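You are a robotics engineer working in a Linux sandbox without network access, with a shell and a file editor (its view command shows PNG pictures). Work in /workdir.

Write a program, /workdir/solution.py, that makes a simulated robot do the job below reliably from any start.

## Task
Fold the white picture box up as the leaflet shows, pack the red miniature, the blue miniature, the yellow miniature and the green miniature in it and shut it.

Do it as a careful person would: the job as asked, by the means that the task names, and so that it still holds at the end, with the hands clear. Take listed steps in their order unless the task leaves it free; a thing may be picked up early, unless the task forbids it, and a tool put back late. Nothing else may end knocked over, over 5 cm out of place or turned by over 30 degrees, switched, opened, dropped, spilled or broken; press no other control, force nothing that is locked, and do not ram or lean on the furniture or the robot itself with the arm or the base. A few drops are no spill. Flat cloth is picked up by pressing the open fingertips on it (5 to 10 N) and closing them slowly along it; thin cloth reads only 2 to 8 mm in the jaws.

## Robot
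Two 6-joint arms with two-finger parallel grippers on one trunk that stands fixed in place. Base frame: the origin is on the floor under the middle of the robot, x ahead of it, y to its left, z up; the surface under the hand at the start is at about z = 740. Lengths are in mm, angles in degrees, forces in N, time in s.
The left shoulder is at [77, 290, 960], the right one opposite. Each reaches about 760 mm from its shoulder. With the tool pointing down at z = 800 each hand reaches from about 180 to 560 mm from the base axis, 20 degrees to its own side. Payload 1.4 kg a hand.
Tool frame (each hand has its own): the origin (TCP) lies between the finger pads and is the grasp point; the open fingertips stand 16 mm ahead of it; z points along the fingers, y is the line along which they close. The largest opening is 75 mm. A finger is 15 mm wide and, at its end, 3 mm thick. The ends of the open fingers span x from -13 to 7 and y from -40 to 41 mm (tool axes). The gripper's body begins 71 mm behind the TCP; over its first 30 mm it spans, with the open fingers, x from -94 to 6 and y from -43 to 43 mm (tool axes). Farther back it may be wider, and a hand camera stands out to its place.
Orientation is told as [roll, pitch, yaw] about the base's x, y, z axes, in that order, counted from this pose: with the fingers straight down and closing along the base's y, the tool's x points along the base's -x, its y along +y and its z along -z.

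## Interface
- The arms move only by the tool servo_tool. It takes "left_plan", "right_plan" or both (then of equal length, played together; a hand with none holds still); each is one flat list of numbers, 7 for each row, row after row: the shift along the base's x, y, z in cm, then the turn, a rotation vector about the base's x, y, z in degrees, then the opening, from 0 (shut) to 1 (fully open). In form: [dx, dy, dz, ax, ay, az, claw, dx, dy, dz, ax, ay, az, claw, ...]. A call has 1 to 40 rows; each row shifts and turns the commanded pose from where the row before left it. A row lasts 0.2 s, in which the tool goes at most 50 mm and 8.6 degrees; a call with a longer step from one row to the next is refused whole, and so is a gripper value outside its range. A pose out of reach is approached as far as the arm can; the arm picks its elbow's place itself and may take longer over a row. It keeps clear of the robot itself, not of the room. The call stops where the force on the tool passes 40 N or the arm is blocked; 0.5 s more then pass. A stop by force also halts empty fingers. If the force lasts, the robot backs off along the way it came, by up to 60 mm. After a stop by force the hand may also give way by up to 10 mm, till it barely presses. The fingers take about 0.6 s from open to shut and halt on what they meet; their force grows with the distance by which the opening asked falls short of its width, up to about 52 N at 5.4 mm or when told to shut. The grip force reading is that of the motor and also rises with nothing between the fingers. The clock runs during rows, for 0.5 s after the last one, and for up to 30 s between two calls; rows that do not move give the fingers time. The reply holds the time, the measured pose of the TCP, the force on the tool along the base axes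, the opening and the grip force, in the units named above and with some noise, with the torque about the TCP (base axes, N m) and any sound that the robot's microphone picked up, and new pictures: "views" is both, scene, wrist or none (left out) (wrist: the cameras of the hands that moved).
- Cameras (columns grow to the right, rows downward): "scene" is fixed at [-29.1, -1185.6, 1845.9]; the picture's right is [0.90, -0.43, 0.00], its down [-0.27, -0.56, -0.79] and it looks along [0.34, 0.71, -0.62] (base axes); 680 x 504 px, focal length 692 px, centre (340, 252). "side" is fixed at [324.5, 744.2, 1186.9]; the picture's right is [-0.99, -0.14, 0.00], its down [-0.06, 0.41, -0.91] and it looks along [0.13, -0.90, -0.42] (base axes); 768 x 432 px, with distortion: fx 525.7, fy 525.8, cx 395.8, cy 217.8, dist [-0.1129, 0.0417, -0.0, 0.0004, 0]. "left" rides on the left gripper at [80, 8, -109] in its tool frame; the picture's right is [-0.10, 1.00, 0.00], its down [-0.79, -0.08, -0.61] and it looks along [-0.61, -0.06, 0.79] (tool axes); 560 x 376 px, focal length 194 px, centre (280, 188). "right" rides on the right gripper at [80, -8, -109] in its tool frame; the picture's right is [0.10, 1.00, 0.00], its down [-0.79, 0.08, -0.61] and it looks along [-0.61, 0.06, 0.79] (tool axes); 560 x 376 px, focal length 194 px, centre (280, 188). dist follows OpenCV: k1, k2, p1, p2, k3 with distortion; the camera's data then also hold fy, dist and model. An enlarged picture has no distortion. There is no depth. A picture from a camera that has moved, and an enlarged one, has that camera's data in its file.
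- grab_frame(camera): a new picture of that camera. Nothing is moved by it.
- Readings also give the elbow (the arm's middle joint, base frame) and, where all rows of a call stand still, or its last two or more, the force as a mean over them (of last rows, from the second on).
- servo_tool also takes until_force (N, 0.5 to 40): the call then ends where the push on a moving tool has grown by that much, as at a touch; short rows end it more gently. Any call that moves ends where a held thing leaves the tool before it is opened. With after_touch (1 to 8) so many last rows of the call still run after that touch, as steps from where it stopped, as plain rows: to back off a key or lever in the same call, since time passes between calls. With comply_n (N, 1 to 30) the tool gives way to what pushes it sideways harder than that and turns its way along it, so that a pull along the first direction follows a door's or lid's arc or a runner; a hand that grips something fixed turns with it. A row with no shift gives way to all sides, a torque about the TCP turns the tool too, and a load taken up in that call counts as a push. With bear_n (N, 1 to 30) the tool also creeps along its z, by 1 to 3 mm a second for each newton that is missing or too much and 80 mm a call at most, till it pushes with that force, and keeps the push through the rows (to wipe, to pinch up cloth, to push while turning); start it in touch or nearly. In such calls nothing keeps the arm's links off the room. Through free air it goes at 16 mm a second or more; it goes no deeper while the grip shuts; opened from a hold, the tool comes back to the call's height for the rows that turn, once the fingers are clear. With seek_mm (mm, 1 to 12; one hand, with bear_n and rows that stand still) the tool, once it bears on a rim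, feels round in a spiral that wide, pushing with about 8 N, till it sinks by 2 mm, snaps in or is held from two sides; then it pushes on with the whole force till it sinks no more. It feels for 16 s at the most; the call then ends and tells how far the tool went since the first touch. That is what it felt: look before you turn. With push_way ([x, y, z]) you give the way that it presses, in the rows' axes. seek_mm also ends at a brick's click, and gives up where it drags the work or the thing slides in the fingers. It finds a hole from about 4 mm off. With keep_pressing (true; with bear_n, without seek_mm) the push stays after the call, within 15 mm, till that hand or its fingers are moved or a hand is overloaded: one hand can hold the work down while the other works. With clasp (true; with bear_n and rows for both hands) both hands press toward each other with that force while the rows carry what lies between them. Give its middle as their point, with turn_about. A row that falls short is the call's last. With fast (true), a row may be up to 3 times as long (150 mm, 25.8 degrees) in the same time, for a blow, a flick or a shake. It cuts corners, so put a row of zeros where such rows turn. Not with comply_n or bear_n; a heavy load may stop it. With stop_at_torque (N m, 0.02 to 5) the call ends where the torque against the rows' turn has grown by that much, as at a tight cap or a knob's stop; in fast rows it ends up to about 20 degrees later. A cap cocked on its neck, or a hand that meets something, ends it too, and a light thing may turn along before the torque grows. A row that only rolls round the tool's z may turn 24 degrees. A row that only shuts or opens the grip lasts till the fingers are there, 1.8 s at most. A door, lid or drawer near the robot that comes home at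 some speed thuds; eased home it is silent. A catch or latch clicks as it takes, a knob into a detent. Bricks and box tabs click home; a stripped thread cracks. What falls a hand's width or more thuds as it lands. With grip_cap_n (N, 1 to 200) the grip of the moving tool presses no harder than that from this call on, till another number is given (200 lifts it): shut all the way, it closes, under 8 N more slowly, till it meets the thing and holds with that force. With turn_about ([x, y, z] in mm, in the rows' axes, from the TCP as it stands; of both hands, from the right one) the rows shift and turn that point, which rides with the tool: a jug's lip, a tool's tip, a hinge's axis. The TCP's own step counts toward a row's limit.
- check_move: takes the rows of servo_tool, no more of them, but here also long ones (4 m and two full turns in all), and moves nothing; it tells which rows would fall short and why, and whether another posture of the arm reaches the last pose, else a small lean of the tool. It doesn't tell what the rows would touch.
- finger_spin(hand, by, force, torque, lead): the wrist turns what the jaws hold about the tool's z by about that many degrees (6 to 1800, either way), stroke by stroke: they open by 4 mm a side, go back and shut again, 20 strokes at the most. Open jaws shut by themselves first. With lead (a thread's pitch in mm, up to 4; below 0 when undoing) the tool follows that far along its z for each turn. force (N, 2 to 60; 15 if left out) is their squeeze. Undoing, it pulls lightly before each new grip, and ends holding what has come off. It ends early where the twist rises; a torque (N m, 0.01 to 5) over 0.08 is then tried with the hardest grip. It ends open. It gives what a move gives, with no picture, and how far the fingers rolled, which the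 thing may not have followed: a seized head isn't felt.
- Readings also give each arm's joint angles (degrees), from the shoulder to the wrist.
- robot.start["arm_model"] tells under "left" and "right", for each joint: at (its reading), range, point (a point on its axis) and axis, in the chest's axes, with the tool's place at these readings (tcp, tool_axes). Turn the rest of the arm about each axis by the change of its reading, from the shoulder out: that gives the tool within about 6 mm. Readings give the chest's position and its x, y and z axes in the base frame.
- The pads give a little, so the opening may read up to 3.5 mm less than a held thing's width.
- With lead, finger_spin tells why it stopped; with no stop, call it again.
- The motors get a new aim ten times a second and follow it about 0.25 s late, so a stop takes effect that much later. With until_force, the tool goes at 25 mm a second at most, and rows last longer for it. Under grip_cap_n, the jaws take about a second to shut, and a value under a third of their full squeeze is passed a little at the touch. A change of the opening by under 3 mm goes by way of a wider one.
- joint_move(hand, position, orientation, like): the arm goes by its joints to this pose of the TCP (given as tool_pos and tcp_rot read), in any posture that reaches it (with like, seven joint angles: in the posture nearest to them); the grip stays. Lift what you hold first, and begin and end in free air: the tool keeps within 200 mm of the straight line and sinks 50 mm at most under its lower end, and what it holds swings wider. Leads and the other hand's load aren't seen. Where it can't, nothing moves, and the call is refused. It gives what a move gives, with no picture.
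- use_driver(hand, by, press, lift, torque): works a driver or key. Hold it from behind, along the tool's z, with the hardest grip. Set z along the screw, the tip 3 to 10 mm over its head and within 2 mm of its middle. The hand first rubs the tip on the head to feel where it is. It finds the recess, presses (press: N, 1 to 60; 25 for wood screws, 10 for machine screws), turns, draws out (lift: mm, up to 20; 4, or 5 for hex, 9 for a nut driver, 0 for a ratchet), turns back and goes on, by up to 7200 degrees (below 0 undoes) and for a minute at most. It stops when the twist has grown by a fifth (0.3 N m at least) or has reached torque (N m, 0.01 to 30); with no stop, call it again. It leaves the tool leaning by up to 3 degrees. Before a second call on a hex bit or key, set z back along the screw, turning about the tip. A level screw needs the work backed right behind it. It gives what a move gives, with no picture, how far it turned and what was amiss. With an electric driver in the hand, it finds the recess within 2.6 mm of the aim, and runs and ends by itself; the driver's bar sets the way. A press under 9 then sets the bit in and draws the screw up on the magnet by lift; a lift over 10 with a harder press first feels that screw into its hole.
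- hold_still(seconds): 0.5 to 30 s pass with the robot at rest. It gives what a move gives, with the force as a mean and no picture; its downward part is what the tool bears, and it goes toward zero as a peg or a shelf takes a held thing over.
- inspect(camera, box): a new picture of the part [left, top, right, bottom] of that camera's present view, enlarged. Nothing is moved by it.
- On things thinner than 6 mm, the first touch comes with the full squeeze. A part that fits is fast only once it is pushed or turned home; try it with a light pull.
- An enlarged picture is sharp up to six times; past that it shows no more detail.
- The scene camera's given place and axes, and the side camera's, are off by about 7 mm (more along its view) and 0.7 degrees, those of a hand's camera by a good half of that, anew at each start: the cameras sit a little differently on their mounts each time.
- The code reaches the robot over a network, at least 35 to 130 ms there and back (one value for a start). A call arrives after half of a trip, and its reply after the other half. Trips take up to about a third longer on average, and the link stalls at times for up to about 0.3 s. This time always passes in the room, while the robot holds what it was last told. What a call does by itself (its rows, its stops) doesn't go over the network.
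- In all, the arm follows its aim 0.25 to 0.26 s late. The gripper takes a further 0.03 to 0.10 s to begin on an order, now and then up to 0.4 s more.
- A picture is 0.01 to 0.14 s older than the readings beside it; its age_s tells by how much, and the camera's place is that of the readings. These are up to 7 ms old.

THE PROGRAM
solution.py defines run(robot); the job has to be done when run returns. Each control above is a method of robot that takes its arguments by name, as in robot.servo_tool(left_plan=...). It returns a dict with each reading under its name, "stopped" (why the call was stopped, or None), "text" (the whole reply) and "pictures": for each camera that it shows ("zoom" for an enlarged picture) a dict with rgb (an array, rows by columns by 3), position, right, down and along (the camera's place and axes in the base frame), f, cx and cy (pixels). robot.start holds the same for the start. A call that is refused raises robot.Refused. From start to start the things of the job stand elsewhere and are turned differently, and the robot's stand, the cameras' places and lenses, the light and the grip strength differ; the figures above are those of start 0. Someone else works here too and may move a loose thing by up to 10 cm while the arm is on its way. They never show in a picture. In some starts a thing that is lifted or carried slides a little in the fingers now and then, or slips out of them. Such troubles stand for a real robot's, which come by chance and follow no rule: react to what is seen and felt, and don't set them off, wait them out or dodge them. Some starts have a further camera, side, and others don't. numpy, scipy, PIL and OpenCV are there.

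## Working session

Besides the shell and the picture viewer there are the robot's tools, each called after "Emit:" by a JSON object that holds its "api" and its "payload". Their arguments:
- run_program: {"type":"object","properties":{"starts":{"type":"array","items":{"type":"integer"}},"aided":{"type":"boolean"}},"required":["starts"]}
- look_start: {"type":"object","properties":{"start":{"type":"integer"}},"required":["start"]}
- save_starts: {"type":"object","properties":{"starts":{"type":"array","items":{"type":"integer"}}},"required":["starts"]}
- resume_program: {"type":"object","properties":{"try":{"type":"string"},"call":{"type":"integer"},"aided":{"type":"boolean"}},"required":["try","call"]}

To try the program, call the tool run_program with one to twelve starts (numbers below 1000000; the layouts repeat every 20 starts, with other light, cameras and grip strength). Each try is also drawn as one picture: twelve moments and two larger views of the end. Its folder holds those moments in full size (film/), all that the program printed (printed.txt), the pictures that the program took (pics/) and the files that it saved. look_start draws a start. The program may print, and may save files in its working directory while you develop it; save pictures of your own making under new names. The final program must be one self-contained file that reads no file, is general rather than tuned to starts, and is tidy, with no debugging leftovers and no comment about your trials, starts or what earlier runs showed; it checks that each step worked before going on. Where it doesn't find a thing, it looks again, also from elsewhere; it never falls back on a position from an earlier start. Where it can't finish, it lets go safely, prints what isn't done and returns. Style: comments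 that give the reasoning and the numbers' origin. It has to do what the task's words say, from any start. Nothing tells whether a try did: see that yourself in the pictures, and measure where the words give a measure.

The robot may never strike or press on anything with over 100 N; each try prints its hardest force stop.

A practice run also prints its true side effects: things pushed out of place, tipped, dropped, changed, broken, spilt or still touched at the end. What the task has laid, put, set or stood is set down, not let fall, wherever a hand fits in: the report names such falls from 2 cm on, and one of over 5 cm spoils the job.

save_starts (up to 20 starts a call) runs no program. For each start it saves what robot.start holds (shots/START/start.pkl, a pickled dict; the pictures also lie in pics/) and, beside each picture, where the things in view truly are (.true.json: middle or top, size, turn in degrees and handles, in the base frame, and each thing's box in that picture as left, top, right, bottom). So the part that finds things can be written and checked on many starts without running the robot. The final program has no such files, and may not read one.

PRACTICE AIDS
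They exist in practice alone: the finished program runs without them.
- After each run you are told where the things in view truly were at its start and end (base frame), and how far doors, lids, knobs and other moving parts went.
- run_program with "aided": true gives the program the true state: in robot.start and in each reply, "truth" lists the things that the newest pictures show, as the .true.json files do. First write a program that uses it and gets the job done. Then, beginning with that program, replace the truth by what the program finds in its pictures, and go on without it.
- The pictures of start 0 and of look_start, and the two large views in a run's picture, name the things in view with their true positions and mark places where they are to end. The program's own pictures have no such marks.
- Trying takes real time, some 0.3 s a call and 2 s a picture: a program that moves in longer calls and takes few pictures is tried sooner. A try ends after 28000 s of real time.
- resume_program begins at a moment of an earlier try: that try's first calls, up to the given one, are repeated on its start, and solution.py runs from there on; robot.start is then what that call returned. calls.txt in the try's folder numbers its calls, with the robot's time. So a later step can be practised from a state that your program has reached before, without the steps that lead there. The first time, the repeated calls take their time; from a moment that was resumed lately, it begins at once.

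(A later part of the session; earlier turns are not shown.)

Emit:
{"api": "run_program", "payload": {"starts": [100,101,102,103,104,105,106,107,108,109,110,111], "aided": true}}

```text
start 100: the program ran to its end; ended at 891 s after 450 calls; force stops 0; side effects: none; picture: runs/080_start100/film.png
truly, at the start (base frame, mm): white picture box middle [405.0, 65.0, 741.0], turned -173.0 degrees; red miniature middle [628.0, -98.0, 754.0], turned 94.0 degrees; white picture box inside top [406.0, 64.0, 743.0], turned -173.0 degrees; blue miniature middle [626.0, -16.0, 754.0], turned 89.0 degrees; yellow miniature middle [624.0, 66.0, 754.0], turned 92.0 degrees; green miniature middle [622.0, 148.0, 754.0], turned 88.0 degrees; white picture box wall top middle [388.0, 204.0, 741.0], turned to 0.0 degrees (shut 90.0, open 0.0); white picture box inner wall middle [386.0, 226.0, 741.0], turned to 0.0 degrees (shut 90.0, open 0.0); white picture box right front ear middle [281.0, 168.0, 741.0], turned to 0.0 degrees (shut 90.0, open 0.0); white picture box front wall middle [391.0, 181.0, 741.0], turned to -0.0 degrees (shut 90.0, open 0.0); white picture box right side middle [295.0, 52.0, 741.0], turned to 0.0 degrees (shut 90.0, open 0.0); white picture box left front ear middle [501.0, 196.0, 741.0], turned to 0.0 degrees (shut 90.0, open 0.0); white picture box left side middle [516.0, 79.0, 741.0], turned to 0.0 degrees (shut 90.0, open 0.0); white picture box right back ear middle [310.0, -63.0, 741.0], turned to 0.0 degrees (shut 90.0, open 0.0); white picture box back wall middle [420.0, -50.0, 741.0], turned to -0.0 degrees (shut 90.0, open 0.0); white picture box lid flap middle [446.0, -266.0, 741.0], turned to 0.0 degrees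 (shut 90.0, open 0.0)
truly, at the end (base frame, mm): white picture box middle [368.0, 25.0, 741.0], turned -178.0 degrees; red miniature middle [408.0, -7.0, 751.0], turned 93.0 degrees; white picture box inside top [368.0, 23.0, 743.0], turned -178.0 degrees; blue miniature middle [325.0, -11.0, 751.0], turned 95.0 degrees; yellow miniature middle [403.0, 60.0, 751.0], turned 89.0 degrees; green miniature middle [323.0, 60.0, 751.0], turned 89.0 degrees; white picture box wall top middle [364.0, 118.0, 781.0], turned to 87.6 degrees (shut 90.0, open 0.0); white picture box inner wall middle [364.0, 114.0, 762.0], turned to 91.3 degrees (shut 90.0, open 0.0); white picture box front wall middle [364.0, 122.0, 761.0], turned to 89.2 degrees (shut 90.0, open 0.0); white picture box lid flap middle [364.0, 110.0, 759.0], turned to 84.3 degrees (shut 90.0, open 0.0); white picture box lid middle [368.0, 18.0, 777.0], turned to 95.1 degrees (shut 90.0, open 0.0); white picture box back wall middle [372.0, -73.0, 761.0], turned to 86.9 degrees (shut 90.0, open 0.0); white picture box right front ear middle [297.0, 115.0, 761.0], turned to 89.5 degrees (shut 90.0, open 0.0); white picture box left front ear middle [431.0, 121.0, 761.0], turned to 89.5 degrees (shut 90.0, open 0.0); white picture box right back ear middle [302.0, -71.0, 761.0], turned to 89.5 degrees (shut 90.0, open 0.0); white picture box left back ear middle [441.0, -66.0, 761.0], turned to 89.5 degrees (shut 90.0, open 0.0)
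truly, parts that move: white picture box wall top turns from 90 (shut) to 0 (open) degrees: 0 at the start, -0.5 to 97.9 on the way, 87.6 at the end; white picture box inner wall turns from 90 (shut) to 0 (open) degrees: 0 at the start, 0 to 110.3 on the way, 91.3 at the end; white picture box right front ear turns from 90 (shut) to 0 (open) degrees: 0 at the start, -0.6 to 149.9 on the way, 89.5 at the end; white picture box front wall turns from 90 (shut) to 0 (open) degrees: -0 at the start, -0.2 to 90.7 on the way, 89.2 at the end; white picture box right side turns from 90 (shut) to 0 (open) degrees: 0 at the start, 0 to 134.5 on the way, 89.4 at the end; white picture box left front ear turns from 90 (shut) to 0 (open) degrees: 0 at the start, -10.5 to 146.8 on the way, 89.5 at the end; white picture box left side turns from 90 (shut) to 0 (open) degrees: 0 at the start, 0 to 139.3 on the way, 89.4 at the end; white picture box right back ear turns from 90 (shut) to 0 (open) degrees: 0 at the start, -0.6 to 152.4 on the way, 89.5 at the end

start 101: the program ran to its end; ended at 946 s after 479 calls; force stops 1, the hardest at 40 N; side effects: none; picture: runs/080_start101/film.png
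truly, at the start (base frame, mm): white picture box middle [299.0, 62.0, 741.0], turned -162.0 degrees; red miniature middle [534.0, 132.0, 754.0], turned -86.0 degrees; white picture box inside top [300.0, 61.0, 743.0], turned -162.0 degrees; blue miniature middle [535.0, 50.0, 754.0], turned -91.0 degrees; yellow miniature middle [537.0, -32.0, 754.0], turned -88.0 degrees; green miniature middle [538.0, -114.0, 754.0], turned -92.0 degrees; white picture box lid middle [369.0, -154.0, 741.0], turned to 0.0 degrees (shut 90.0, open 0.0); white picture box right lid wing middle [273.0, -188.0, 741.0], turned to 0.0 degrees (shut 90.0, open 0.0); white picture box lid flap middle [402.0, -255.0, 741.0], turned to 0.0 degrees (shut 90.0, open 0.0); white picture box back wall middle [335.0, -48.0, 741.0], turned to -0.0 degrees (shut 90.0, open 0.0); white picture box front wall middle [263.0, 173.0, 741.0], turned to -0.0 degrees (shut 90.0, open 0.0); white picture box left lid wing middle [467.0, -125.0, 741.0], turned to 0.0 degrees (shut 90.0, open 0.0); white picture box wall top middle [256.0, 195.0, 741.0], turned to 0.0 degrees (shut 90.0, open 0.0); white picture box left front ear middle [368.0, 208.0, 741.0], turned to 0.0 degrees (shut 90.0, open 0.0); white picture box right back ear middle [229.0, -82.0, 741.0], turned to 0.0 degrees (shut 90.0, open 0.0); white picture box inner wall middle [249.0, 216.0, 741.0], turned to 0.0 degrees (shut 90.0, open 0.0)
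truly, at the end (base frame, mm): white picture box middle [366.0, -5.0, 741.0], turned 179.0 degrees; red miniature middle [408.0, -42.0, 751.0], turned -88.0 degrees; white picture box inside top [366.0, -7.0, 743.0], turned 179.0 degrees; blue miniature middle [325.0, -40.0, 751.0], turned -91.0 degrees; yellow miniature middle [404.0, 22.0, 751.0], turned -89.0 degrees; green miniature middle [327.0, 23.0, 751.0], turned -90.0 degrees; white picture box wall top middle [368.0, 89.0, 781.0], turned to 88.6 degrees (shut 90.0, open 0.0); white picture box inner wall middle [368.0, 85.0, 762.0], turned to 90.4 degrees (shut 90.0, open 0.0); white picture box front wall middle [368.0, 92.0, 761.0], turned to 89.2 degrees (shut 90.0, open 0.0); white picture box lid flap middle [368.0, 80.0, 759.0], turned to 84.4 degrees (shut 90.0, open 0.0); white picture box back wall middle [364.0, -102.0, 761.0], turned to 87.0 degrees (shut 90.0, open 0.0); white picture box right front ear middle [301.0, 90.0, 761.0], turned to 89.5 degrees (shut 90.0, open 0.0); white picture box lid middle [366.0, -12.0, 777.0], turned to 95.1 degrees (shut 90.0, open 0.0); white picture box left front ear middle [435.0, 87.0, 761.0], turned to 89.5 degrees (shut 90.0, open 0.0); white picture box right back ear middle [294.0, -97.0, 761.0], turned to 89.5 degrees (shut 90.0, open 0.0); white picture box left back ear middle [433.0, -100.0, 761.0], turned to 89.5 degrees (shut 90.0, open 0.0)
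truly, parts that move: white picture box lid turns from 90 (shut) to 0 (open) degrees: 0 at the start, -2.1 to 95.1 on the way, 95.1 at the end; white picture box right lid wing turns from 90 (shut) to 0 (open) degrees: 0 at the start, 0 to 149.4 on the way, 87.2 at the end; white picture box lid flap turns from 90 (shut) to 0 (open) degrees: 0 at the start, -14.7 to 110.7 on the way, 84.4 at the end; white picture box back wall turns from 90 (shut) to 0 (open) degrees: -0 at the start, -0.7 to 90.6 on the way, 87 at the end; white picture box front wall turns from 90 (shut) to 0 (open) degrees: -0 at the start, -0.3 to 90.8 on the way, 89.2 at the end; white picture box left lid wing turns from 90 (shut) to 0 (open) degrees: 0 at the start, -1 to 147.2 on the way, 87.2 at the end; white picture box wall top turns from 90 (shut) to 0 (open) degrees: 0 at the start, -0.2 to 97.8 on the way, 88.6 at the end; white picture box left front ear turns from 90 (shut) to 0 (open) degrees: 0 at the start, -18.3 to 147 on the way, 89.5 at the end

start 102: the program ran to its end; ended at 1011 s after 526 calls; force stops 0; side effects: none; picture: runs/080_start102/film.png
truly, at the start (base frame, mm): white picture box middle [371.0, 78.0, 741.0], turned -165.0 degrees; red miniature middle [573.0, 170.0, 754.0], turned 97.0 degrees; white picture box inside top [371.0, 76.0, 743.0], turned -165.0 degrees; blue miniature middle [567.0, 252.0, 754.0], turned 92.0 degrees; yellow miniature middle [561.0, 334.0, 754.0], turned 95.0 degrees; green miniature middle [555.0, 415.0, 754.0], turned 91.0 degrees; white picture box right side middle [263.0, 49.0, 741.0], turned to 0.0 degrees (shut 90.0, open 0.0); white picture box right back ear middle [294.0, -63.0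, 741.0], turned to 0.0 degrees (shut 90.0, open 0.0); white picture box back wall middle [401.0, -34.0, 741.0], turned to -0.0 degrees (shut 90.0, open 0.0); white picture box right front ear middle [233.0, 162.0, 741.0], turned to 0.0 degrees (shut 90.0, open 0.0); white picture box right lid wing middle [333.0, -171.0, 741.0], turned to 0.0 degrees (shut 90.0, open 0.0); white picture box front wall middle [340.0, 190.0, 741.0], turned to -0.0 degrees (shut 90.0, open 0.0); white picture box lid middle [430.0, -142.0, 741.0], turned to 0.0 degrees (shut 90.0, open 0.0); white picture box inner wall middle [328.0, 234.0, 741.0], turned to 0.0 degrees (shut 90.0, open 0.0); white picture box wall top middle [334.0, 212.0, 741.0], turned to 0.0 degrees (shut 90.0, open 0.0); white picture box left side middle [478.0, 107.0, 741.0], turned to 0.0 degrees (shut 90.0, open 0.0)
truly, at the end (base frame, mm): white picture box middle [378.0, 57.0, 741.0], turned -178.0 degrees; red miniature middle [418.0, 27.0, 751.0], turned 91.0 degrees; white picture box inside top [378.0, 55.0, 743.0], turned -178.0 degrees; blue miniature middle [339.0, 22.0, 751.0], turned 92.0 degrees; yellow miniature middle [414.0, 92.0, 751.0], turned 93.0 degrees; green miniature middle [336.0, 87.0, 751.0], turned 93.0 degrees; white picture box wall top middle [375.0, 150.0, 781.0], turned to 87.9 degrees (shut 90.0, open 0.0); white picture box inner wall middle [375.0, 146.0, 762.0], turned to 91.1 degrees (shut 90.0, open 0.0); white picture box front wall middle [374.0, 153.0, 761.0], turned to 89.2 degrees (shut 90.0, open 0.0); white picture box lid flap middle [375.0, 142.0, 759.0], turned to 84.9 degrees (shut 90.0, open 0.0); white picture box back wall middle [382.0, -41.0, 761.0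], turned to 87.4 degrees (shut 90.0, open 0.0); white picture box lid middle [378.0, 50.0, 777.0], turned to 94.7 degrees (shut 90.0, open 0.0); white picture box right front ear middle [307.0, 147.0, 761.0], turned to 89.5 degrees (shut 90.0, open 0.0); white picture box left front ear middle [442.0, 153.0, 761.0], turned to 89.5 degrees (shut 90.0, open 0.0); white picture box right back ear middle [312.0, -39.0, 761.0], turned to 90.1 degrees (shut 90.0, open 0.0); white picture box left back ear middle [451.0, -34.0, 761.0], turned to 90.1 degrees (shut 90.0, open 0.0)
truly, parts that move: white picture box right side turns from 90 (shut) to 0 (open) degrees: 0 at the start, 0 to 134.3 on the way, 89.4 at the end; white picture box right back ear turns from 90 (shut) to 0 (open) degrees: 0 at the start, -0.4 to 159.3 on the way, 90.1 at the end; white picture box back wall turns from 90 (shut) to 0 (open) degrees: -0 at the start, -0.7 to 90.6 on the way, 87.4 at the end; white picture box right front ear turns from 90 (shut) to 0 (open) degrees: 0 at the start, -0.4 to 152.1 on the way, 89.5 at the end; white picture box right lid wing turns from 90 (shut) to 0 (open) degrees: 0 at the start, 0 to 147.1 on the way, 87.2 at the end; white picture box front wall turns from 90 (shut) to 0 (open) degrees: -0 at the start, -0.1 to 90.8 on the way, 89.2 at the end; white picture box lid turns from 90 (shut) to 0 (open) degrees: 0 at the start, -0.9 to 94.7 on the way, 94.7 at the end; white picture box inner wall turns from 90 (shut) to 0 (open) degrees: 0 at the start, 0 to 110.5 on the way, 91.1 at the end

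start 103: the program ran to its end; ended at 935 s after 475 calls; force stops 0; side effects: none; picture: runs/080_start103/film.png
truly, at the start (base frame, mm): white picture box middle [338.0, -65.0, 741.0], turned -155.0 degrees; red miniature middle [576.0, -104.0, 754.0], turned 94.0 degrees; white picture box inside top [338.0, -66.0, 743.0], turned -155.0 degrees; blue miniature middle [574.0, -22.0, 754.0], turned 89.0 degrees; yellow miniature middle [572.0, 60.0, 754.0], turned 92.0 degrees; green miniature middle [570.0, 142.0, 754.0], turned 88.0 degrees; white picture box left front ear middle [389.0, 89.0, 741.0], turned to 0.0 degrees (shut 90.0, open 0.0); white picture box inner wall middle [270.0, 82.0, 741.0], turned to 0.0 degrees (shut 90.0, open 0.0); white picture box wall top middle [279.0, 62.0, 741.0], turned to 0.0 degrees (shut 90.0, open 0.0); white picture box front wall middle [289.0, 41.0, 741.0], turned to -0.0 degrees (shut 90.0, open 0.0); white picture box right side middle [237.0, -111.0, 741.0], turned to 0.0 degrees (shut 90.0, open 0.0); white picture box right back ear middle [285.0, -216.0, 741.0], turned to 0.0 degrees (shut 90.0, open 0.0); white picture box back wall middle [386.0, -170.0, 741.0], turned to -0.0 degrees (shut 90.0, open 0.0); white picture box left side middle [438.0, -18.0, 741.0], turned to 0.0 degrees (shut 90.0, open 0.0); white picture box right front ear middle [188.0, -5.0, 741.0], turned to 0.0 degrees (shut 90.0, open 0.0); white picture box right lid wing middle [342.0, -316.0, 741.0], turned to 0.0 degrees (shut 90.0, open 0.0)
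truly, at the end (base frame, mm): white picture box middle [370.0, 9.0, 741.0], turned 179.0 degrees; red miniature middle [407.0, -23.0, 751.0], turned 92.0 degrees; white picture box inside top [370.0, 8.0, 743.0], turned 179.0 degrees; blue miniature middle [330.0, -22.0, 751.0], turned 93.0 degrees; yellow miniature middle [410.0, 46.0, 751.0], turned 89.0 degrees; green miniature middle [329.0, 49.0, 751.0], turned 90.0 degrees; white picture box wall top middle [371.0, 103.0, 781.0], turned to 87.6 degrees (shut 90.0, open 0.0); white picture box inner wall middle [371.0, 99.0, 762.0], turned to 91.4 degrees (shut 90.0, open 0.0); white picture box front wall middle [371.0, 106.0, 761.0], turned to 89.2 degrees (shut 90.0, open 0.0); white picture box lid flap middle [371.0, 95.0, 759.0], turned to 84.3 degrees (shut 90.0, open 0.0); white picture box lid middle [370.0, 2.0, 777.0], turned to 95.1 degrees (shut 90.0, open 0.0); white picture box right front ear middle [304.0, 104.0, 761.0], turned to 89.5 degrees (shut 90.0, open 0.0); white picture box back wall middle [369.0, -88.0, 761.0], turned to 86.9 degrees (shut 90.0, open 0.0); white picture box left front ear middle [439.0, 102.0, 761.0], turned to 89.5 degrees (shut 90.0, open 0.0); white picture box right back ear middle [299.0, -83.0, 761.0], turned to 89.4 degrees (shut 90.0, open 0.0); white picture box left back ear middle [438.0, -85.0, 761.0], turned to 89.4 degrees (shut 90.0, open 0.0)
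truly, parts that move: white picture box left front ear turns from 90 (shut) to 0 (open) degrees: 0 at the start, -8.5 to 146.3 on the way, 89.5 at the end; white picture box inner wall turns from 90 (shut) to 0 (open) degrees: 0 at the start, 0 to 110.6 on the way, 91.4 at the end; white picture box wall top turns from 90 (shut) to 0 (open) degrees: 0 at the start, -0.4 to 97.9 on the way, 87.6 at the end; white picture box front wall turns from 90 (shut) to 0 (open) degrees: -0 at the start, -0.3 to 90.8 on the way, 89.2 at the end; white picture box right side turns from 90 (shut) to 0 (open) degrees: 0 at the start, 0 to 133.3 on the way, 89.5 at the end; white picture box right back ear turns from 90 (shut) to 0 (open) degrees: 0 at the start, -4.1 to 154.5 on the way, 89.4 at the end; white picture box back wall turns from 90 (shut) to 0 (open) degrees: -0 at the start, -0.1 to 90.6 on the way, 86.9 at the end; white picture box left side turns from 90 (shut) to 0 (open) degrees: 0 at the start, 0 to 138.3 on the way, 89.5 at the end

start 104: the program ran to its end; ended at 1004 s after 514 calls; force stops 1, the hardest at 40 N; side effects: none; picture: runs/080_start104/film.png
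truly, at the start (base frame, mm): white picture box middle [328.0, 4.0, 741.0], turned 170.0 degrees; red miniature middle [573.0, -113.0, 754.0], turned 85.0 degrees; white picture box inside top [327.0, 3.0, 743.0], turned 170.0 degrees; blue miniature middle [585.0, -31.0, 754.0], turned 80.0 degrees; yellow miniature middle [596.0, 50.0, 754.0], turned 83.0 degrees; green miniature middle [607.0, 131.0, 754.0], turned 79.0 degrees; white picture box wall top middle [351.0, 142.0, 741.0], turned to 0.0 degrees (shut 90.0, open 0.0); white picture box inner wall middle [355.0, 164.0, 741.0], turned to 0.0 degrees (shut 90.0, open 0.0); white picture box front wall middle [347.0, 119.0, 741.0], turned to -0.0 degrees (shut 90.0, open 0.0); white picture box right front ear middle [238.0, 139.0, 741.0], turned to 0.0 degrees (shut 90.0, open 0.0); white picture box back wall middle [308.0, -110.0, 741.0], turned to -0.0 degrees (shut 90.0, open 0.0); white picture box lid middle [289.0, -220.0, 741.0], turned to 0.0 degrees (shut 90.0, open 0.0); white picture box right back ear middle [199.0, -91.0, 741.0], turned to 0.0 degrees (shut 90.0, open 0.0); white picture box left back ear middle [417.0, -128.0, 741.0], turned to 0.0 degrees (shut 90.0, open 0.0); white picture box right lid wing middle [188.0, -205.0, 741.0], turned to 0.0 degrees (shut 90.0, open 0.0); white picture box right side middle [218.0, 23.0, 741.0], turned to 0.0 degrees (shut 90.0, open 0.0)
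truly, at the end (base frame, mm): white picture box middle [379.0, -8.0, 741.0], turned 178.0 degrees; red miniature middle [414.0, -43.0, 751.0], turned 91.0 degrees; white picture box inside top [379.0, -10.0, 743.0], turned 178.0 degrees; blue miniature middle [338.0, -44.0, 751.0], turned 91.0 degrees; yellow miniature middle [417.0, 27.0, 751.0], turned 83.0 degrees; green miniature middle [338.0, 27.0, 751.0], turned 87.0 degrees; white picture box wall top middle [382.0, 86.0, 781.0], turned to 86.9 degrees (shut 90.0, open 0.0); white picture box inner wall middle [382.0, 82.0, 762.0], turned to 92.1 degrees (shut 90.0, open 0.0); white picture box front wall middle [382.0, 89.0, 761.0], turned to 89.2 degrees (shut 90.0, open 0.0); white picture box lid flap middle [382.0, 77.0, 759.0], turned to 84.4 degrees (shut 90.0, open 0.0); white picture box right front ear middle [314.0, 87.0, 761.0], turned to 89.5 degrees (shut 90.0, open 0.0); white picture box back wall middle [377.0, -106.0, 761.0], turned to 87.0 degrees (shut 90.0, open 0.0); white picture box lid middle [379.0, -15.0, 777.0], turned to 95.1 degrees (shut 90.0, open 0.0); white picture box left front ear middle [449.0, 84.0, 761.0], turned to 89.5 degrees (shut 90.0, open 0.0); white picture box left back ear middle [446.0, -103.0, 761.0], turned to 89.4 degrees (shut 90.0, open 0.0); white picture box right lid wing middle [291.0, -11.0, 762.0], turned to 87.2 degrees (shut 90.0, open 0.0)
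truly, parts that move: white picture box wall top turns from 90 (shut) to 0 (open) degrees: 0 at the start, 0 to 97.4 on the way, 86.9 at the end; white picture box inner wall turns from 90 (shut) to 0 (open) degrees: 0 at the start, 0 to 109.9 on the way, 92.1 at the end; white picture box front wall turns from 90 (shut) to 0 (open) degrees: -0 at the start, -1.3 to 90.8 on the way, 89.2 at the end; white picture box right front ear turns from 90 (shut) to 0 (open) degrees: 0 at the start, -2.8 to 153 on the way, 89.5 at the end; white picture box back wall turns from 90 (shut) to 0 (open) degrees: -0 at the start, -0.2 to 90.6 on the way, 87 at the end; white picture box lid turns from 90 (shut) to 0 (open) degrees: 0 at the start, -2 to 95.1 on the way, 95.1 at the end; white picture box right back ear turns from 90 (shut) to 0 (open) degrees: 0 at the start, -5.5 to 153.5 on the way, 89.5 at the end; white picture box left back ear turns from 90 (shut) to 0 (open) degrees: 0 at the start, -21.9 to 148.1 on the way, 89.4 at the end

start 105: the program ran to its end; ended at 998 s after 515 calls; force stops 0; side effects: none; picture: runs/080_start105/film.png
truly, at the start (base frame, mm): white picture box middle [312.0, 2.0, 741.0], turned -174.0 degrees; red miniature middle [540.0, 29.0, 754.0], turned -92.0 degrees; white picture box inside top [312.0, 1.0, 743.0], turned -174.0 degrees; blue miniature middle [533.0, -53.0, 754.0], turned -97.0 degrees; yellow miniature middle [526.0, -135.0, 754.0], turned -94.0 degrees; green miniature middle [519.0, -216.0, 754.0], turned -98.0 degrees; white picture box front wall middle [299.0, 118.0, 741.0], turned to -0.0 degrees (shut 90.0, open 0.0); white picture box wall top middle [297.0, 141.0, 741.0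], turned to 0.0 degrees (shut 90.0, open 0.0); white picture box inner wall middle [294.0, 163.0, 741.0], turned to 0.0 degrees (shut 90.0, open 0.0); white picture box left front ear middle [409.0, 131.0, 741.0], turned to 0.0 degrees (shut 90.0, open 0.0); white picture box left side middle [422.0, 14.0, 741.0], turned to 0.0 degrees (shut 90.0, open 0.0); white picture box right front ear middle [189.0, 107.0, 741.0], turned to 0.0 degrees (shut 90.0, open 0.0); white picture box right side middle [201.0, -10.0, 741.0], turned to 0.0 degrees (shut 90.0, open 0.0); white picture box back wall middle [324.0, -113.0, 741.0], turned to -0.0 degrees (shut 90.0, open 0.0); white picture box left back ear middle [434.0, -101.0, 741.0], turned to 0.0 degrees (shut 90.0, open 0.0); white picture box right back ear middle [214.0, -124.0, 741.0], turned to 0.0 degrees (shut 90.0, open 0.0)
truly, at the end (base frame, mm): white picture box middle [365.0, -2.0, 741.0], turned 179.0 degrees; red miniature middle [401.0, -34.0, 751.0], turned -92.0 degrees; white picture box inside top [364.0, -4.0, 743.0], turned 179.0 degrees; blue miniature middle [324.0, -32.0, 751.0], turned -90.0 degrees; yellow miniature middle [403.0, 32.0, 751.0], turned -91.0 degrees; green miniature middle [324.0, 33.0, 751.0], turned -91.0 degrees; white picture box wall top middle [366.0, 91.0, 781.0], turned to 85.5 degrees (shut 90.0, open 0.0); white picture box inner wall middle [366.0, 88.0, 762.0], turned to 93.5 degrees (shut 90.0, open 0.0); white picture box front wall middle [366.0, 95.0, 761.0], turned to 89.2 degrees (shut 90.0, open 0.0); white picture box lid flap middle [366.0, 83.0, 759.0], turned to 84.3 degrees (shut 90.0, open 0.0); white picture box lid middle [364.0, -9.0, 777.0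], turned to 95.1 degrees (shut 90.0, open 0.0); white picture box left front ear middle [433.0, 90.0, 761.0], turned to 89.5 degrees (shut 90.0, open 0.0); white picture box back wall middle [363.0, -100.0, 761.0], turned to 86.9 degrees (shut 90.0, open 0.0); white picture box right front ear middle [298.0, 92.0, 761.0], turned to 89.5 degrees (shut 90.0, open 0.0); white picture box left back ear middle [433.0, -97.0, 761.0], turned to 89.4 degrees (shut 90.0, open 0.0); white picture box right back ear middle [294.0, -95.0, 761.0], turned to 89.4 degrees (shut 90.0, open 0.0)
truly, parts that move: white picture box front wall turns from 90 (shut) to 0 (open) degrees: -0 at the start, -0.3 to 90.7 on the way, 89.2 at the end; white picture box wall top turns from 90 (shut) to 0 (open) degrees: 0 at the start, -0.2 to 97 on the way, 85.5 at the end; white picture box inner wall turns from 90 (shut) to 0 (open) degrees: 0 at the start, 0 to 109.8 on the way, 93.5 at the end; white picture box left front ear turns from 90 (shut) to 0 (open) degrees: 0 at the start, -20.9 to 146.8 on the way, 89.5 at the end; white picture box left side turns from 90 (shut) to 0 (open) degrees: 0 at the start, 0 to 144.9 on the way, 89.5 at the end; white picture box right front ear turns from 90 (shut) to 0 (open) degrees: 0 at the start, -1 to 150.5 on the way, 89.5 at the end; white picture box right side turns from 90 (shut) to 0 (open) degrees: 0 at the start, 0 to 134.7 on the way, 89.5 at the end; white picture box back wall turns from 90 (shut) to 0 (open) degrees: -0 at the start, -0.6 to 90.6 on the way, 86.9 at the end

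start 106: the program ran to its end; ended at 868 s after 424 calls; force stops 0; side effects: none; picture: runs/080_start106/film.png
truly, at the start (base frame, mm): white picture box middle [389.0, -27.0, 741.0], turned 176.0 degrees; red miniature middle [576.0, 225.0, 754.0], turned -88.0 degrees; white picture box inside top [389.0, -28.0, 743.0], turned 176.0 degrees; blue miniature middle [575.0, 143.0, 754.0], turned -93.0 degrees; yellow miniature middle [573.0, 61.0, 754.0], turned -90.0 degrees; green miniature middle [572.0, -21.0, 754.0], turned -94.0 degrees; white picture box right back ear middle [271.0, -135.0, 741.0], turned to 0.0 degrees (shut 90.0, open 0.0); white picture box right side middle [278.0, -20.0, 741.0], turned to 0.0 degrees (shut 90.0, open 0.0); white picture box right front ear middle [286.0, 98.0, 741.0], turned to 0.0 degrees (shut 90.0, open 0.0); white picture box back wall middle [382.0, -143.0, 741.0], turned to -0.0 degrees (shut 90.0, open 0.0); white picture box inner wall middle [399.0, 135.0, 741.0], turned to 0.0 degrees (shut 90.0, open 0.0); white picture box right lid wing middle [273.0, -250.0, 741.0], turned to 0.0 degrees (shut 90.0, open 0.0); white picture box wall top middle [398.0, 112.0, 741.0], turned to 0.0 degrees (shut 90.0, open 0.0); white picture box front wall middle [396.0, 89.0, 741.0], turned to -0.0 degrees (shut 90.0, open 0.0); white picture box lid middle [375.0, -253.0, 741.0], turned to 0.0 degrees (shut 90.0, open 0.0); white picture box left back ear middle [492.0, -149.0, 741.0], turned to 0.0 degrees (shut 90.0, open 0.0)
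truly, at the end (base frame, mm): white picture box middle [386.0, 33.0, 741.0], turned 179.0 degrees; red miniature middle [423.0, -1.0, 751.0], turned -91.0 degrees; white picture box inside top [386.0, 31.0, 743.0], turned 179.0 degrees; blue miniature middle [343.0, -1.0, 751.0], turned -91.0 degrees; yellow miniature middle [423.0, 63.0, 751.0], turned -92.0 degrees; green miniature middle [345.0, 62.0, 751.0], turned -89.0 degrees; white picture box wall top middle [387.0, 126.0, 781.0], turned to 87.4 degrees (shut 90.0, open 0.0); white picture box inner wall middle [387.0, 123.0, 762.0], turned to 91.6 degrees (shut 90.0, open 0.0); white picture box front wall middle [387.0, 130.0, 761.0], turned to 89.2 degrees (shut 90.0, open 0.0); white picture box lid flap middle [387.0, 118.0, 759.0], turned to 84.3 degrees (shut 90.0, open 0.0); white picture box back wall middle [384.0, -65.0, 761.0], turned to 86.9 degrees (shut 90.0, open 0.0); white picture box right front ear middle [320.0, 128.0, 761.0], turned to 89.5 degrees (shut 90.0, open 0.0); white picture box lid middle [385.0, 26.0, 777.0], turned to 95.1 degrees (shut 90.0, open 0.0); white picture box left front ear middle [455.0, 125.0, 761.0], turned to 89.5 degrees (shut 90.0, open 0.0); white picture box right back ear middle [314.0, -59.0, 761.0], turned to 89.4 degrees (shut 90.0, open 0.0); white picture box left back ear middle [453.0, -62.0, 761.0], turned to 89.3 degrees (shut 90.0, open 0.0)
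truly, parts that move: white picture box right back ear turns from 90 (shut) to 0 (open) degrees: 0 at the start, -4 to 154.5 on the way, 89.4 at the end; white picture box right side turns from 90 (shut) to 0 (open) degrees: 0 at the start, 0 to 135.3 on the way, 89.5 at the end; white picture box right front ear turns from 90 (shut) to 0 (open) degrees: 0 at the start, -2 to 149.5 on the way, 89.5 at the end; white picture box back wall turns from 90 (shut) to 0 (open) degrees: -0 at the start, -0.2 to 86.9 on the way, 86.9 at the end; white picture box inner wall turns from 90 (shut) to 0 (open) degrees: 0 at the start, 0 to 110.5 on the way, 91.6 at the end; white picture box right lid wing turns from 90 (shut) to 0 (open) degrees: 0 at the start, 0 to 149.5 on the way, 88.2 at the end; white picture box wall top turns from 90 (shut) to 0 (open) degrees: 0 at the start, -0.3 to 98.3 on the way, 87.4 at the end; white picture box front wall turns from 90 (shut) to 0 (open) degrees: -0 at the start, -0.3 to 90.8 on the way, 89.2 at the end

start 107: the program ran to its end; ended at 837 s after 491 calls; force stops 0; side effects: none; picture: runs/080_start107/film.png
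truly, at the start (base frame, mm): white picture box middle [286.0, -27.0, 741.0], turned 175.0 degrees; red miniature middle [535.0, -43.0, 754.0], turned 85.0 degrees; white picture box inside top [286.0, -28.0, 743.0], turned 175.0 degrees; blue miniature middle [546.0, 39.0, 754.0], turned 80.0 degrees; yellow miniature middle [557.0, 120.0, 754.0], turned 83.0 degrees; green miniature middle [568.0, 201.0, 754.0], turned 79.0 degrees; white picture box back wall middle [275.0, -143.0, 741.0], turned to -0.0 degrees (shut 90.0, open 0.0); white picture box inner wall middle [300.0, 134.0, 741.0], turned to 0.0 degrees (shut 90.0, open 0.0); white picture box left side middle [396.0, -37.0, 741.0], turned to 0.0 degrees (shut 90.0, open 0.0); white picture box left back ear middle [386.0, -152.0, 741.0], turned to 0.0 degrees (shut 90.0, open 0.0); white picture box wall top middle [298.0, 112.0, 741.0], turned to 0.0 degrees (shut 90.0, open 0.0); white picture box front wall middle [296.0, 89.0, 741.0], turned to -0.0 degrees (shut 90.0, open 0.0); white picture box left front ear middle [407.0, 80.0, 741.0], turned to 0.0 degrees (shut 90.0, open 0.0); white picture box right side middle [175.0, -17.0, 741.0], turned to 0.0 degrees (shut 90.0, open 0.0); white picture box right back ear middle [165.0, -132.0, 741.0], turned to 0.0 degrees (shut 90.0, open 0.0); white picture box lid middle [265.0, -253.0, 741.0], turned to 0.0 degrees (shut 90.0, open 0.0)
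truly, at the end (base frame, mm): white picture box middle [326.0, 19.0, 741.0], turned 132.0 degrees; red miniature middle [535.0, -43.0, 754.0], turned 85.0 degrees; white picture box inside top [325.0, 18.0, 743.0], turned 132.0 degrees; blue miniature middle [546.0, 39.0, 754.0], turned 80.0 degrees; yellow miniature middle [557.0, 120.0, 754.0], turned 83.0 degrees; green miniature middle [568.0, 201.0, 754.0], turned 79.0 degrees; white picture box inner wall middle [405.0, 90.0, 788.0], turned to 75.5 degrees (shut 90.0, open 0.0); white picture box wall top middle [417.0, 101.0, 776.0], turned to 22.1 degrees (shut 90.0, open 0.0); white picture box right front ear middle [349.0, 134.0, 764.0], turned to 88.1 degrees (shut 90.0, open 0.0); white picture box front wall middle [407.0, 92.0, 757.0], turned to 51.7 degrees (shut 90.0, open 0.0); white picture box right side middle [263.0, 89.0, 761.0], turned to 81.3 degrees (shut 90.0, open 0.0); white picture box left front ear middle [443.0, 32.0, 762.0], turned to 84.0 degrees (shut 90.0, open 0.0); white picture box left side middle [388.0, -50.0, 761.0], turned to 86.4 degrees (shut 90.0, open 0.0); white picture box right back ear middle [209.0, 10.0, 764.0], turned to 90.4 degrees (shut 90.0, open 0.0); white picture box left lid wing middle [224.0, -211.0, 749.0], turned to 1.4 degrees (shut 90.0, open 0.0); white picture box left back ear middle [304.0, -96.0, 762.0], turned to 87.9 degrees (shut 90.0, open 0.0)
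truly, parts that move: white picture box back wall turns from 90 (shut) to 0 (open) degrees: -0 at the start, -0.2 to 18.1 on the way, 3.6 at the end; white picture box inner wall turns from 90 (shut) to 0 (open) degrees: 0 at the start, 0 to 127.2 on the way, 75.5 at the end; white picture box left side turns from 90 (shut) to 0 (open) degrees: 0 at the start, 0 to 146.4 on the way, 86.4 at the end; white picture box left back ear turns from 90 (shut) to 0 (open) degrees: 0 at the start, -25.4 to 148.9 on the way, 87.9 at the end; white picture box wall top turns from 90 (shut) to 0 (open) degrees: 0 at the start, -0.5 to 60.7 on the way, 22.1 at the end; white picture box front wall turns from 90 (shut) to 0 (open) degrees: -0 at the start, -0.1 to 90.8 on the way, 51.7 at the end; white picture box left front ear turns from 90 (shut) to 0 (open) degrees: 0 at the start, -24.9 to 98.9 on the way, 84 at the end; white picture box right side turns from 90 (shut) to 0 (open) degrees: 0 at the start, 0 to 136.3 on the way, 81.3 at the end

start 108: the program ran to its end; ended at 872 s after 446 calls; force stops 1, the hardest at 40 N; side effects: none; picture: runs/080_start108/film.png
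truly, at the start (base frame, mm): white picture box middle [324.0, 77.0, 741.0], turned 173.0 degrees; red miniature middle [538.0, 143.0, 754.0], turned -87.0 degrees; white picture box inside top [324.0, 76.0, 743.0], turned 173.0 degrees; blue miniature middle [538.0, 61.0, 754.0], turned -92.0 degrees; yellow miniature middle [538.0, -21.0, 754.0], turned -89.0 degrees; green miniature middle [538.0, -103.0, 754.0], turned -93.0 degrees; white picture box lid middle [298.0, -148.0, 741.0], turned to 0.0 degrees (shut 90.0, open 0.0); white picture box back wall middle [311.0, -38.0, 741.0], turned to -0.0 degrees (shut 90.0, open 0.0); white picture box left lid wing middle [398.0, -163.0, 741.0], turned to 0.0 degrees (shut 90.0, open 0.0); white picture box right lid wing middle [196.0, -139.0, 741.0], turned to 0.0 degrees (shut 90.0, open 0.0); white picture box lid flap middle [285.0, -254.0, 741.0], turned to 0.0 degrees (shut 90.0, open 0.0); white picture box left back ear middle [421.0, -51.0, 741.0], turned to 0.0 degrees (shut 90.0, open 0.0); white picture box right back ear middle [201.0, -24.0, 741.0], turned to 0.0 degrees (shut 90.0, open 0.0); white picture box front wall middle [338.0, 193.0, 741.0], turned to -0.0 degrees (shut 90.0, open 0.0); white picture box right front ear middle [228.0, 207.0, 741.0], turned to 0.0 degrees (shut 90.0, open 0.0); white picture box wall top middle [341.0, 215.0, 741.0], turned to 0.0 degrees (shut 90.0, open 0.0)
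truly, at the end (base frame, mm): white picture box middle [368.0, 15.0, 741.0], turned 180.0 degrees; red miniature middle [407.0, -14.0, 751.0], turned -86.0 degrees; white picture box inside top [368.0, 13.0, 743.0], turned 180.0 degrees; blue miniature middle [326.0, -18.0, 751.0], turned -92.0 degrees; yellow miniature middle [407.0, 50.0, 751.0], turned -88.0 degrees; green miniature middle [331.0, 48.0, 751.0], turned -90.0 degrees; white picture box wall top middle [369.0, 109.0, 781.0], turned to 89.8 degrees (shut 90.0, open 0.0); white picture box inner wall middle [369.0, 105.0, 761.0], turned to 89.3 degrees (shut 90.0, open 0.0); white picture box front wall middle [369.0, 112.0, 761.0], turned to 89.2 degrees (shut 90.0, open 0.0); white picture box lid flap middle [369.0, 100.0, 759.0], turned to 84.4 degrees (shut 90.0, open 0.0); white picture box lid middle [368.0, 8.0, 777.0], turned to 95.0 degrees (shut 90.0, open 0.0); white picture box right front ear middle [301.0, 109.0, 761.0], turned to 89.5 degrees (shut 90.0, open 0.0); white picture box back wall middle [368.0, -82.0, 761.0], turned to 87.1 degrees (shut 90.0, open 0.0); white picture box left front ear middle [436.0, 108.0, 761.0], turned to 89.5 degrees (shut 90.0, open 0.0); white picture box right back ear middle [299.0, -78.0, 761.0], turned to 89.6 degrees (shut 90.0, open 0.0); white picture box left back ear middle [437.0, -79.0, 761.0], turned to 89.6 degrees (shut 90.0, open 0.0)
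truly, parts that move: white picture box lid turns from 90 (shut) to 0 (open) degrees: 0 at the start, -1.8 to 95 on the way, 95 at the end; white picture box back wall turns from 90 (shut) to 0 (open) degrees: -0 at the start, -0.2 to 90.6 on the way, 87.1 at the end; white picture box left lid wing turns from 90 (shut) to 0 (open) degrees: 0 at the start, -0.2 to 147.6 on the way, 87.2 at the end; white picture box right lid wing turns from 90 (shut) to 0 (open) degrees: 0 at the start, 0 to 149.1 on the way, 87.2 at the end; white picture box lid flap turns from 90 (shut) to 0 (open) degrees: 0 at the start, -14.6 to 111.6 on the way, 84.4 at the end; white picture box left back ear turns from 90 (shut) to 0 (open) degrees: 0 at the start, -18.8 to 148 on the way, 89.6 at the end; white picture box right back ear turns from 90 (shut) to 0 (open) degrees: 0 at the start, -3.5 to 153.2 on the way, 89.6 at the end; white picture box front wall turns from 90 (shut) to 0 (open) degrees: -0 at the start, -1.7 to 90.8 on the way, 89.2 at the end

start 109: the program ran to its end; ended at 846 s after 404 calls; force stops 0; side effects: none; picture: runs/080_start109/film.png
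truly, at the start (base frame, mm): white picture box middle [303.0, 6.0, 741.0], turned 178.0 degrees; red miniature middle [537.0, 141.0, 754.0], turned -91.0 degrees; white picture box inside top [303.0, 4.0, 743.0], turned 178.0 degrees; blue miniature middle [532.0, 59.0, 754.0], turned -96.0 degrees; yellow miniature middle [526.0, -22.0, 754.0], turned -93.0 degrees; green miniature middle [521.0, -104.0, 754.0], turned -97.0 degrees; white picture box back wall middle [299.0, -110.0, 741.0], turned to -0.0 degrees (shut 90.0, open 0.0); white picture box lid middle [296.0, -221.0, 741.0], turned to 0.0 degrees (shut 90.0, open 0.0); white picture box left back ear middle [410.0, -113.0, 741.0], turned to 0.0 degrees (shut 90.0, open 0.0); white picture box right back ear middle [188.0, -106.0, 741.0], turned to 0.0 degrees (shut 90.0, open 0.0); white picture box left lid wing middle [398.0, -227.0, 741.0], turned to 0.0 degrees (shut 90.0, open 0.0); white picture box wall top middle [307.0, 145.0, 741.0], turned to 0.0 degrees (shut 90.0, open 0.0); white picture box inner wall middle [308.0, 167.0, 741.0], turned to 0.0 degrees (shut 90.0, open 0.0); white picture box front wall middle [306.0, 122.0, 741.0], turned to -0.0 degrees (shut 90.0, open 0.0); white picture box right lid wing middle [194.0, -221.0, 741.0], turned to 0.0 degrees (shut 90.0, open 0.0); white picture box left side middle [414.0, 2.0, 741.0], turned to 0.0 degrees (shut 90.0, open 0.0)
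truly, at the end (base frame, mm): white picture box middle [366.0, 5.0, 741.0], turned 180.0 degrees; red miniature middle [406.0, -27.0, 751.0], turned -88.0 degrees; white picture box inside top [366.0, 3.0, 743.0], turned 180.0 degrees; blue miniature middle [323.0, -26.0, 751.0], turned -89.0 degrees; yellow miniature middle [404.0, 34.0, 751.0], turned -88.0 degrees; green miniature middle [329.0, 36.0, 751.0], turned -91.0 degrees; white picture box wall top middle [367.0, 98.0, 781.0], turned to 88.8 degrees (shut 90.0, open 0.0); white picture box inner wall middle [367.0, 95.0, 762.0], turned to 90.2 degrees (shut 90.0, open 0.0); white picture box front wall middle [367.0, 102.0, 761.0], turned to 89.2 degrees (shut 90.0, open 0.0); white picture box lid flap middle [367.0, 90.0, 759.0], turned to 84.7 degrees (shut 90.0, open 0.0); white picture box back wall middle [365.0, -93.0, 761.0], turned to 87.2 degrees (shut 90.0, open 0.0); white picture box lid middle [366.0, -2.0, 777.0], turned to 94.9 degrees (shut 90.0, open 0.0); white picture box left front ear middle [434.0, 98.0, 761.0], turned to 89.5 degrees (shut 90.0, open 0.0); white picture box right front ear middle [300.0, 99.0, 761.0], turned to 89.5 degrees (shut 90.0, open 0.0); white picture box left back ear middle [435.0, -89.0, 761.0], turned to 89.8 degrees (shut 90.0, open 0.0); white picture box right back ear middle [296.0, -88.0, 761.0], turned to 89.8 degrees (shut 90.0, open 0.0)
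truly, parts that move: white picture box back wall turns from 90 (shut) to 0 (open) degrees: -0 at the start, -0.5 to 90.6 on the way, 87.2 at the end; white picture box lid turns from 90 (shut) to 0 (open) degrees: 0 at the start, -1.2 to 94.9 on the way, 94.9 at the end; white picture box left back ear turns from 90 (shut) to 0 (open) degrees: 0 at the start, -8.7 to 150.1 on the way, 89.8 at the end; white picture box right back ear turns from 90 (shut) to 0 (open) degrees: 0 at the start, 0 to 154.1 on the way, 89.8 at the end; white picture box left lid wing turns from 90 (shut) to 0 (open) degrees: 0 at the start, -1.2 to 149 on the way, 87.9 at the end; white picture box wall top turns from 90 (shut) to 0 (open) degrees: 0 at the start, -0.6 to 96.7 on the way, 88.8 at the end; white picture box inner wall turns from 90 (shut) to 0 (open) degrees: 0 at the start, 0 to 110.1 on the way, 90.2 at the end; white picture box front wall turns from 90 (shut) to 0 (open) degrees: -0 at the start, -0.1 to 90.8 on the way, 89.2 at the end

start 110: the program ran to its end; ended at 611 s after 330 calls; force stops 1, the hardest at 40 N; side effects: none; picture: runs/080_start110/film.png
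truly, at the start (base frame, mm): white picture box middle [325.0, 48.0, 741.0], turned -176.0 degrees; red miniature middle [558.0, -174.0, 754.0], turned 102.0 degrees; white picture box inside top [325.0, 46.0, 743.0], turned -176.0 degrees; blue miniature middle [546.0, -93.0, 754.0], turned 97.0 degrees; yellow miniature middle [534.0, -12.0, 754.0], turned 100.0 degrees; green miniature middle [522.0, 69.0, 754.0], turned 96.0 degrees; white picture box lid middle [342.0, -179.0, 741.0], turned to 0.0 degrees (shut 90.0, open 0.0); white picture box left lid wing middle [444.0, -174.0, 741.0], turned to 0.0 degrees (shut 90.0, open 0.0); white picture box lid flap middle [351.0, -285.0, 741.0], turned to 0.0 degrees (shut 90.0, open 0.0); white picture box back wall middle [334.0, -68.0, 741.0], turned to -0.0 degrees (shut 90.0, open 0.0); white picture box right lid wing middle [241.0, -189.0, 741.0], turned to 0.0 degrees (shut 90.0, open 0.0); white picture box front wall middle [316.0, 164.0, 741.0], turned to -0.0 degrees (shut 90.0, open 0.0); white picture box wall top middle [314.0, 186.0, 741.0], turned to 0.0 degrees (shut 90.0, open 0.0); white picture box left back ear middle [444.0, -59.0, 741.0], turned to 0.0 degrees (shut 90.0, open 0.0); white picture box inner wall middle [312.0, 209.0, 741.0], turned to 0.0 degrees (shut 90.0, open 0.0); white picture box right back ear middle [223.0, -76.0, 741.0], turned to 0.0 degrees (shut 90.0, open 0.0)
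truly, at the end (base frame, mm): white picture box middle [335.0, -17.0, 742.0], turned 125.0 degrees; red miniature middle [558.0, -174.0, 754.0], turned 102.0 degrees; white picture box inside top [334.0, -18.0, 743.0], turned 125.0 degrees; blue miniature middle [546.0, -93.0, 754.0], turned 97.0 degrees; yellow miniature middle [534.0, -12.0, 754.0], turned 100.0 degrees; green miniature middle [519.0, 67.0, 754.0], turned 96.0 degrees; white picture box inner wall middle [416.0, 40.0, 783.0], turned to 66.5 degrees (shut 90.0, open 0.0); white picture box right front ear middle [374.0, 95.0, 763.0], turned to 84.0 degrees (shut 90.0, open 0.0); white picture box wall top middle [433.0, 51.0, 777.0], turned to 50.9 degrees (shut 90.0, open 0.0); white picture box right side middle [282.0, 60.0, 761.0], turned to 84.7 degrees (shut 90.0, open 0.0); white picture box front wall middle [424.0, 45.0, 757.0], turned to 53.9 degrees (shut 90.0, open 0.0); white picture box left front ear middle [452.0, -20.0, 763.0], turned to 86.3 degrees (shut 90.0, open 0.0); white picture box right back ear middle [218.0, -11.0, 763.0], turned to 90.5 degrees (shut 90.0, open 0.0); white picture box left side middle [388.0, -94.0, 761.0], turned to 84.3 degrees (shut 90.0, open 0.0); white picture box left lid wing middle [204.0, -231.0, 742.0], turned to -0.7 degrees (shut 90.0, open 0.0); white picture box left back ear middle [298.0, -129.0, 763.0], turned to 87.7 degrees (shut 90.0, open 0.0)
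truly, parts that move: white picture box lid turns from 90 (shut) to 0 (open) degrees: 0 at the start, -0.3 to 0.2 on the way, -0.1 at the end; white picture box left lid wing turns from 90 (shut) to 0 (open) degrees: 0 at the start, -0.7 to 0.2 on the way, -0.7 at the end; white picture box lid flap turns from 90 (shut) to 0 (open) degrees: 0 at the start, 0 to 0.5 on the way, 0.4 at the end; white picture box back wall turns from 90 (shut) to 0 (open) degrees: -0 at the start, -0.7 to 4 on the way, 0.2 at the end; white picture box right lid wing turns from 90 (shut) to 0 (open) degrees: 0 at the start, 0 to 12.6 on the way, 1.2 at the end; white picture box front wall turns from 90 (shut) to 0 (open) degrees: -0 at the start, -0.2 to 90.8 on the way, 53.9 at the end; white picture box wall top turns from 90 (shut) to 0 (open) degrees: 0 at the start, -0.6 to 98.2 on the way, 50.9 at the end; white picture box left back ear turns from 90 (shut) to 0 (open) degrees: 0 at the start, -10.5 to 148.2 on the way, 87.7 at the end

start 111: the program ran to its end; ended at 965 s after 507 calls; force stops 0; side effects: none; picture: runs/080_start111/film.png
truly, at the start (base frame, mm): white picture box middle [357.0, 63.0, 741.0], turned -174.0 degrees; red miniature middle [579.0, 160.0, 754.0], turned -89.0 degrees; white picture box inside top [357.0, 61.0, 743.0], turned -174.0 degrees; blue miniature middle [576.0, 78.0, 754.0], turned -94.0 degrees; yellow miniature middle [574.0, -4.0, 754.0], turned -91.0 degrees; green miniature middle [571.0, -86.0, 754.0], turned -95.0 degrees; white picture box right lid wing middle [281.0, -177.0, 741.0], turned to 0.0 degrees (shut 90.0, open 0.0); white picture box right back ear middle [260.0, -64.0, 741.0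], turned to 0.0 degrees (shut 90.0, open 0.0); white picture box back wall middle [370.0, -53.0, 741.0], turned to -0.0 degrees (shut 90.0, open 0.0); white picture box lid middle [382.0, -163.0, 741.0], turned to 0.0 degrees (shut 90.0, open 0.0); white picture box front wall middle [344.0, 179.0, 741.0], turned to -0.0 degrees (shut 90.0, open 0.0); white picture box wall top middle [342.0, 201.0, 741.0], turned to 0.0 degrees (shut 90.0, open 0.0); white picture box right front ear middle [234.0, 167.0, 741.0], turned to 0.0 degrees (shut 90.0, open 0.0); white picture box inner wall middle [339.0, 224.0, 741.0], turned to 0.0 degrees (shut 90.0, open 0.0); white picture box right side middle [247.0, 51.0, 741.0], turned to 0.0 degrees (shut 90.0, open 0.0); white picture box lid flap middle [394.0, -269.0, 741.0], turned to 0.0 degrees (shut 90.0, open 0.0)
truly, at the end (base frame, mm): white picture box middle [388.0, 25.0, 741.0], turned 177.0 degrees; red miniature middle [424.0, -8.0, 751.0], turned -94.0 degrees; white picture box inside top [388.0, 24.0, 743.0], turned 177.0 degrees; blue miniature middle [345.0, -11.0, 751.0], turned -92.0 degrees; yellow miniature middle [429.0, 56.0, 751.0], turned -94.0 degrees; green miniature middle [351.0, 51.0, 751.0], turned -89.0 degrees; white picture box wall top middle [392.0, 119.0, 781.0], turned to 87.2 degrees (shut 90.0, open 0.0); white picture box inner wall middle [392.0, 115.0, 762.0], turned to 91.7 degrees (shut 90.0, open 0.0); white picture box front wall middle [392.0, 122.0, 761.0], turned to 89.2 degrees (shut 90.0, open 0.0); white picture box lid flap middle [392.0, 111.0, 759.0], turned to 84.8 degrees (shut 90.0, open 0.0); white picture box back wall middle [384.0, -72.0, 761.0], turned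 to 87.3 degrees (shut 90.0, open 0.0); white picture box right front ear middle [325.0, 122.0, 761.0], turned to 89.5 degrees (shut 90.0, open 0.0); white picture box lid middle [388.0, 19.0, 777.0], turned to 94.7 degrees (shut 90.0, open 0.0); white picture box left front ear middle [460.0, 116.0, 761.0], turned to 89.5 degrees (shut 90.0, open 0.0); white picture box right back ear middle [314.0, -65.0, 761.0], turned to 90.1 degrees (shut 90.0, open 0.0); white picture box left back ear middle [453.0, -71.0, 761.0], turned to 90.1 degrees (shut 90.0, open 0.0)
truly, parts that move: white picture box right lid wing turns from 90 (shut) to 0 (open) degrees: 0 at the start, 0 to 150 on the way, 87.9 at the end; white picture box right back ear turns from 90 (shut) to 0 (open) degrees: 0 at the start, -2.7 to 153.6 on the way, 90.1 at the end; white picture box back wall turns from 90 (shut) to 0 (open) degrees: -0 at the start, -0.5 to 90.6 on the way, 87.3 at the end; white picture box lid turns from 90 (shut) to 0 (open) degrees: 0 at the start, -0.8 to 94.8 on the way, 94.7 at the end; white picture box front wall turns from 90 (shut) to 0 (open) degrees: -0 at the start, -0.2 to 91.2 on the way, 89.2 at the end; white picture box wall top turns from 90 (shut) to 0 (open) degrees: 0 at the start, -0.4 to 98.2 on the way, 87.2 at the end; white picture box right front ear turns from 90 (shut) to 0 (open) degrees: 0 at the start, -2.8 to 151.4 on the way, 89.5 at the end; white picture box inner wall turns from 90 (shut) to 0 (open) degrees: 0 at the start, 0 to 110 on the way, 91.7 at the end
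```

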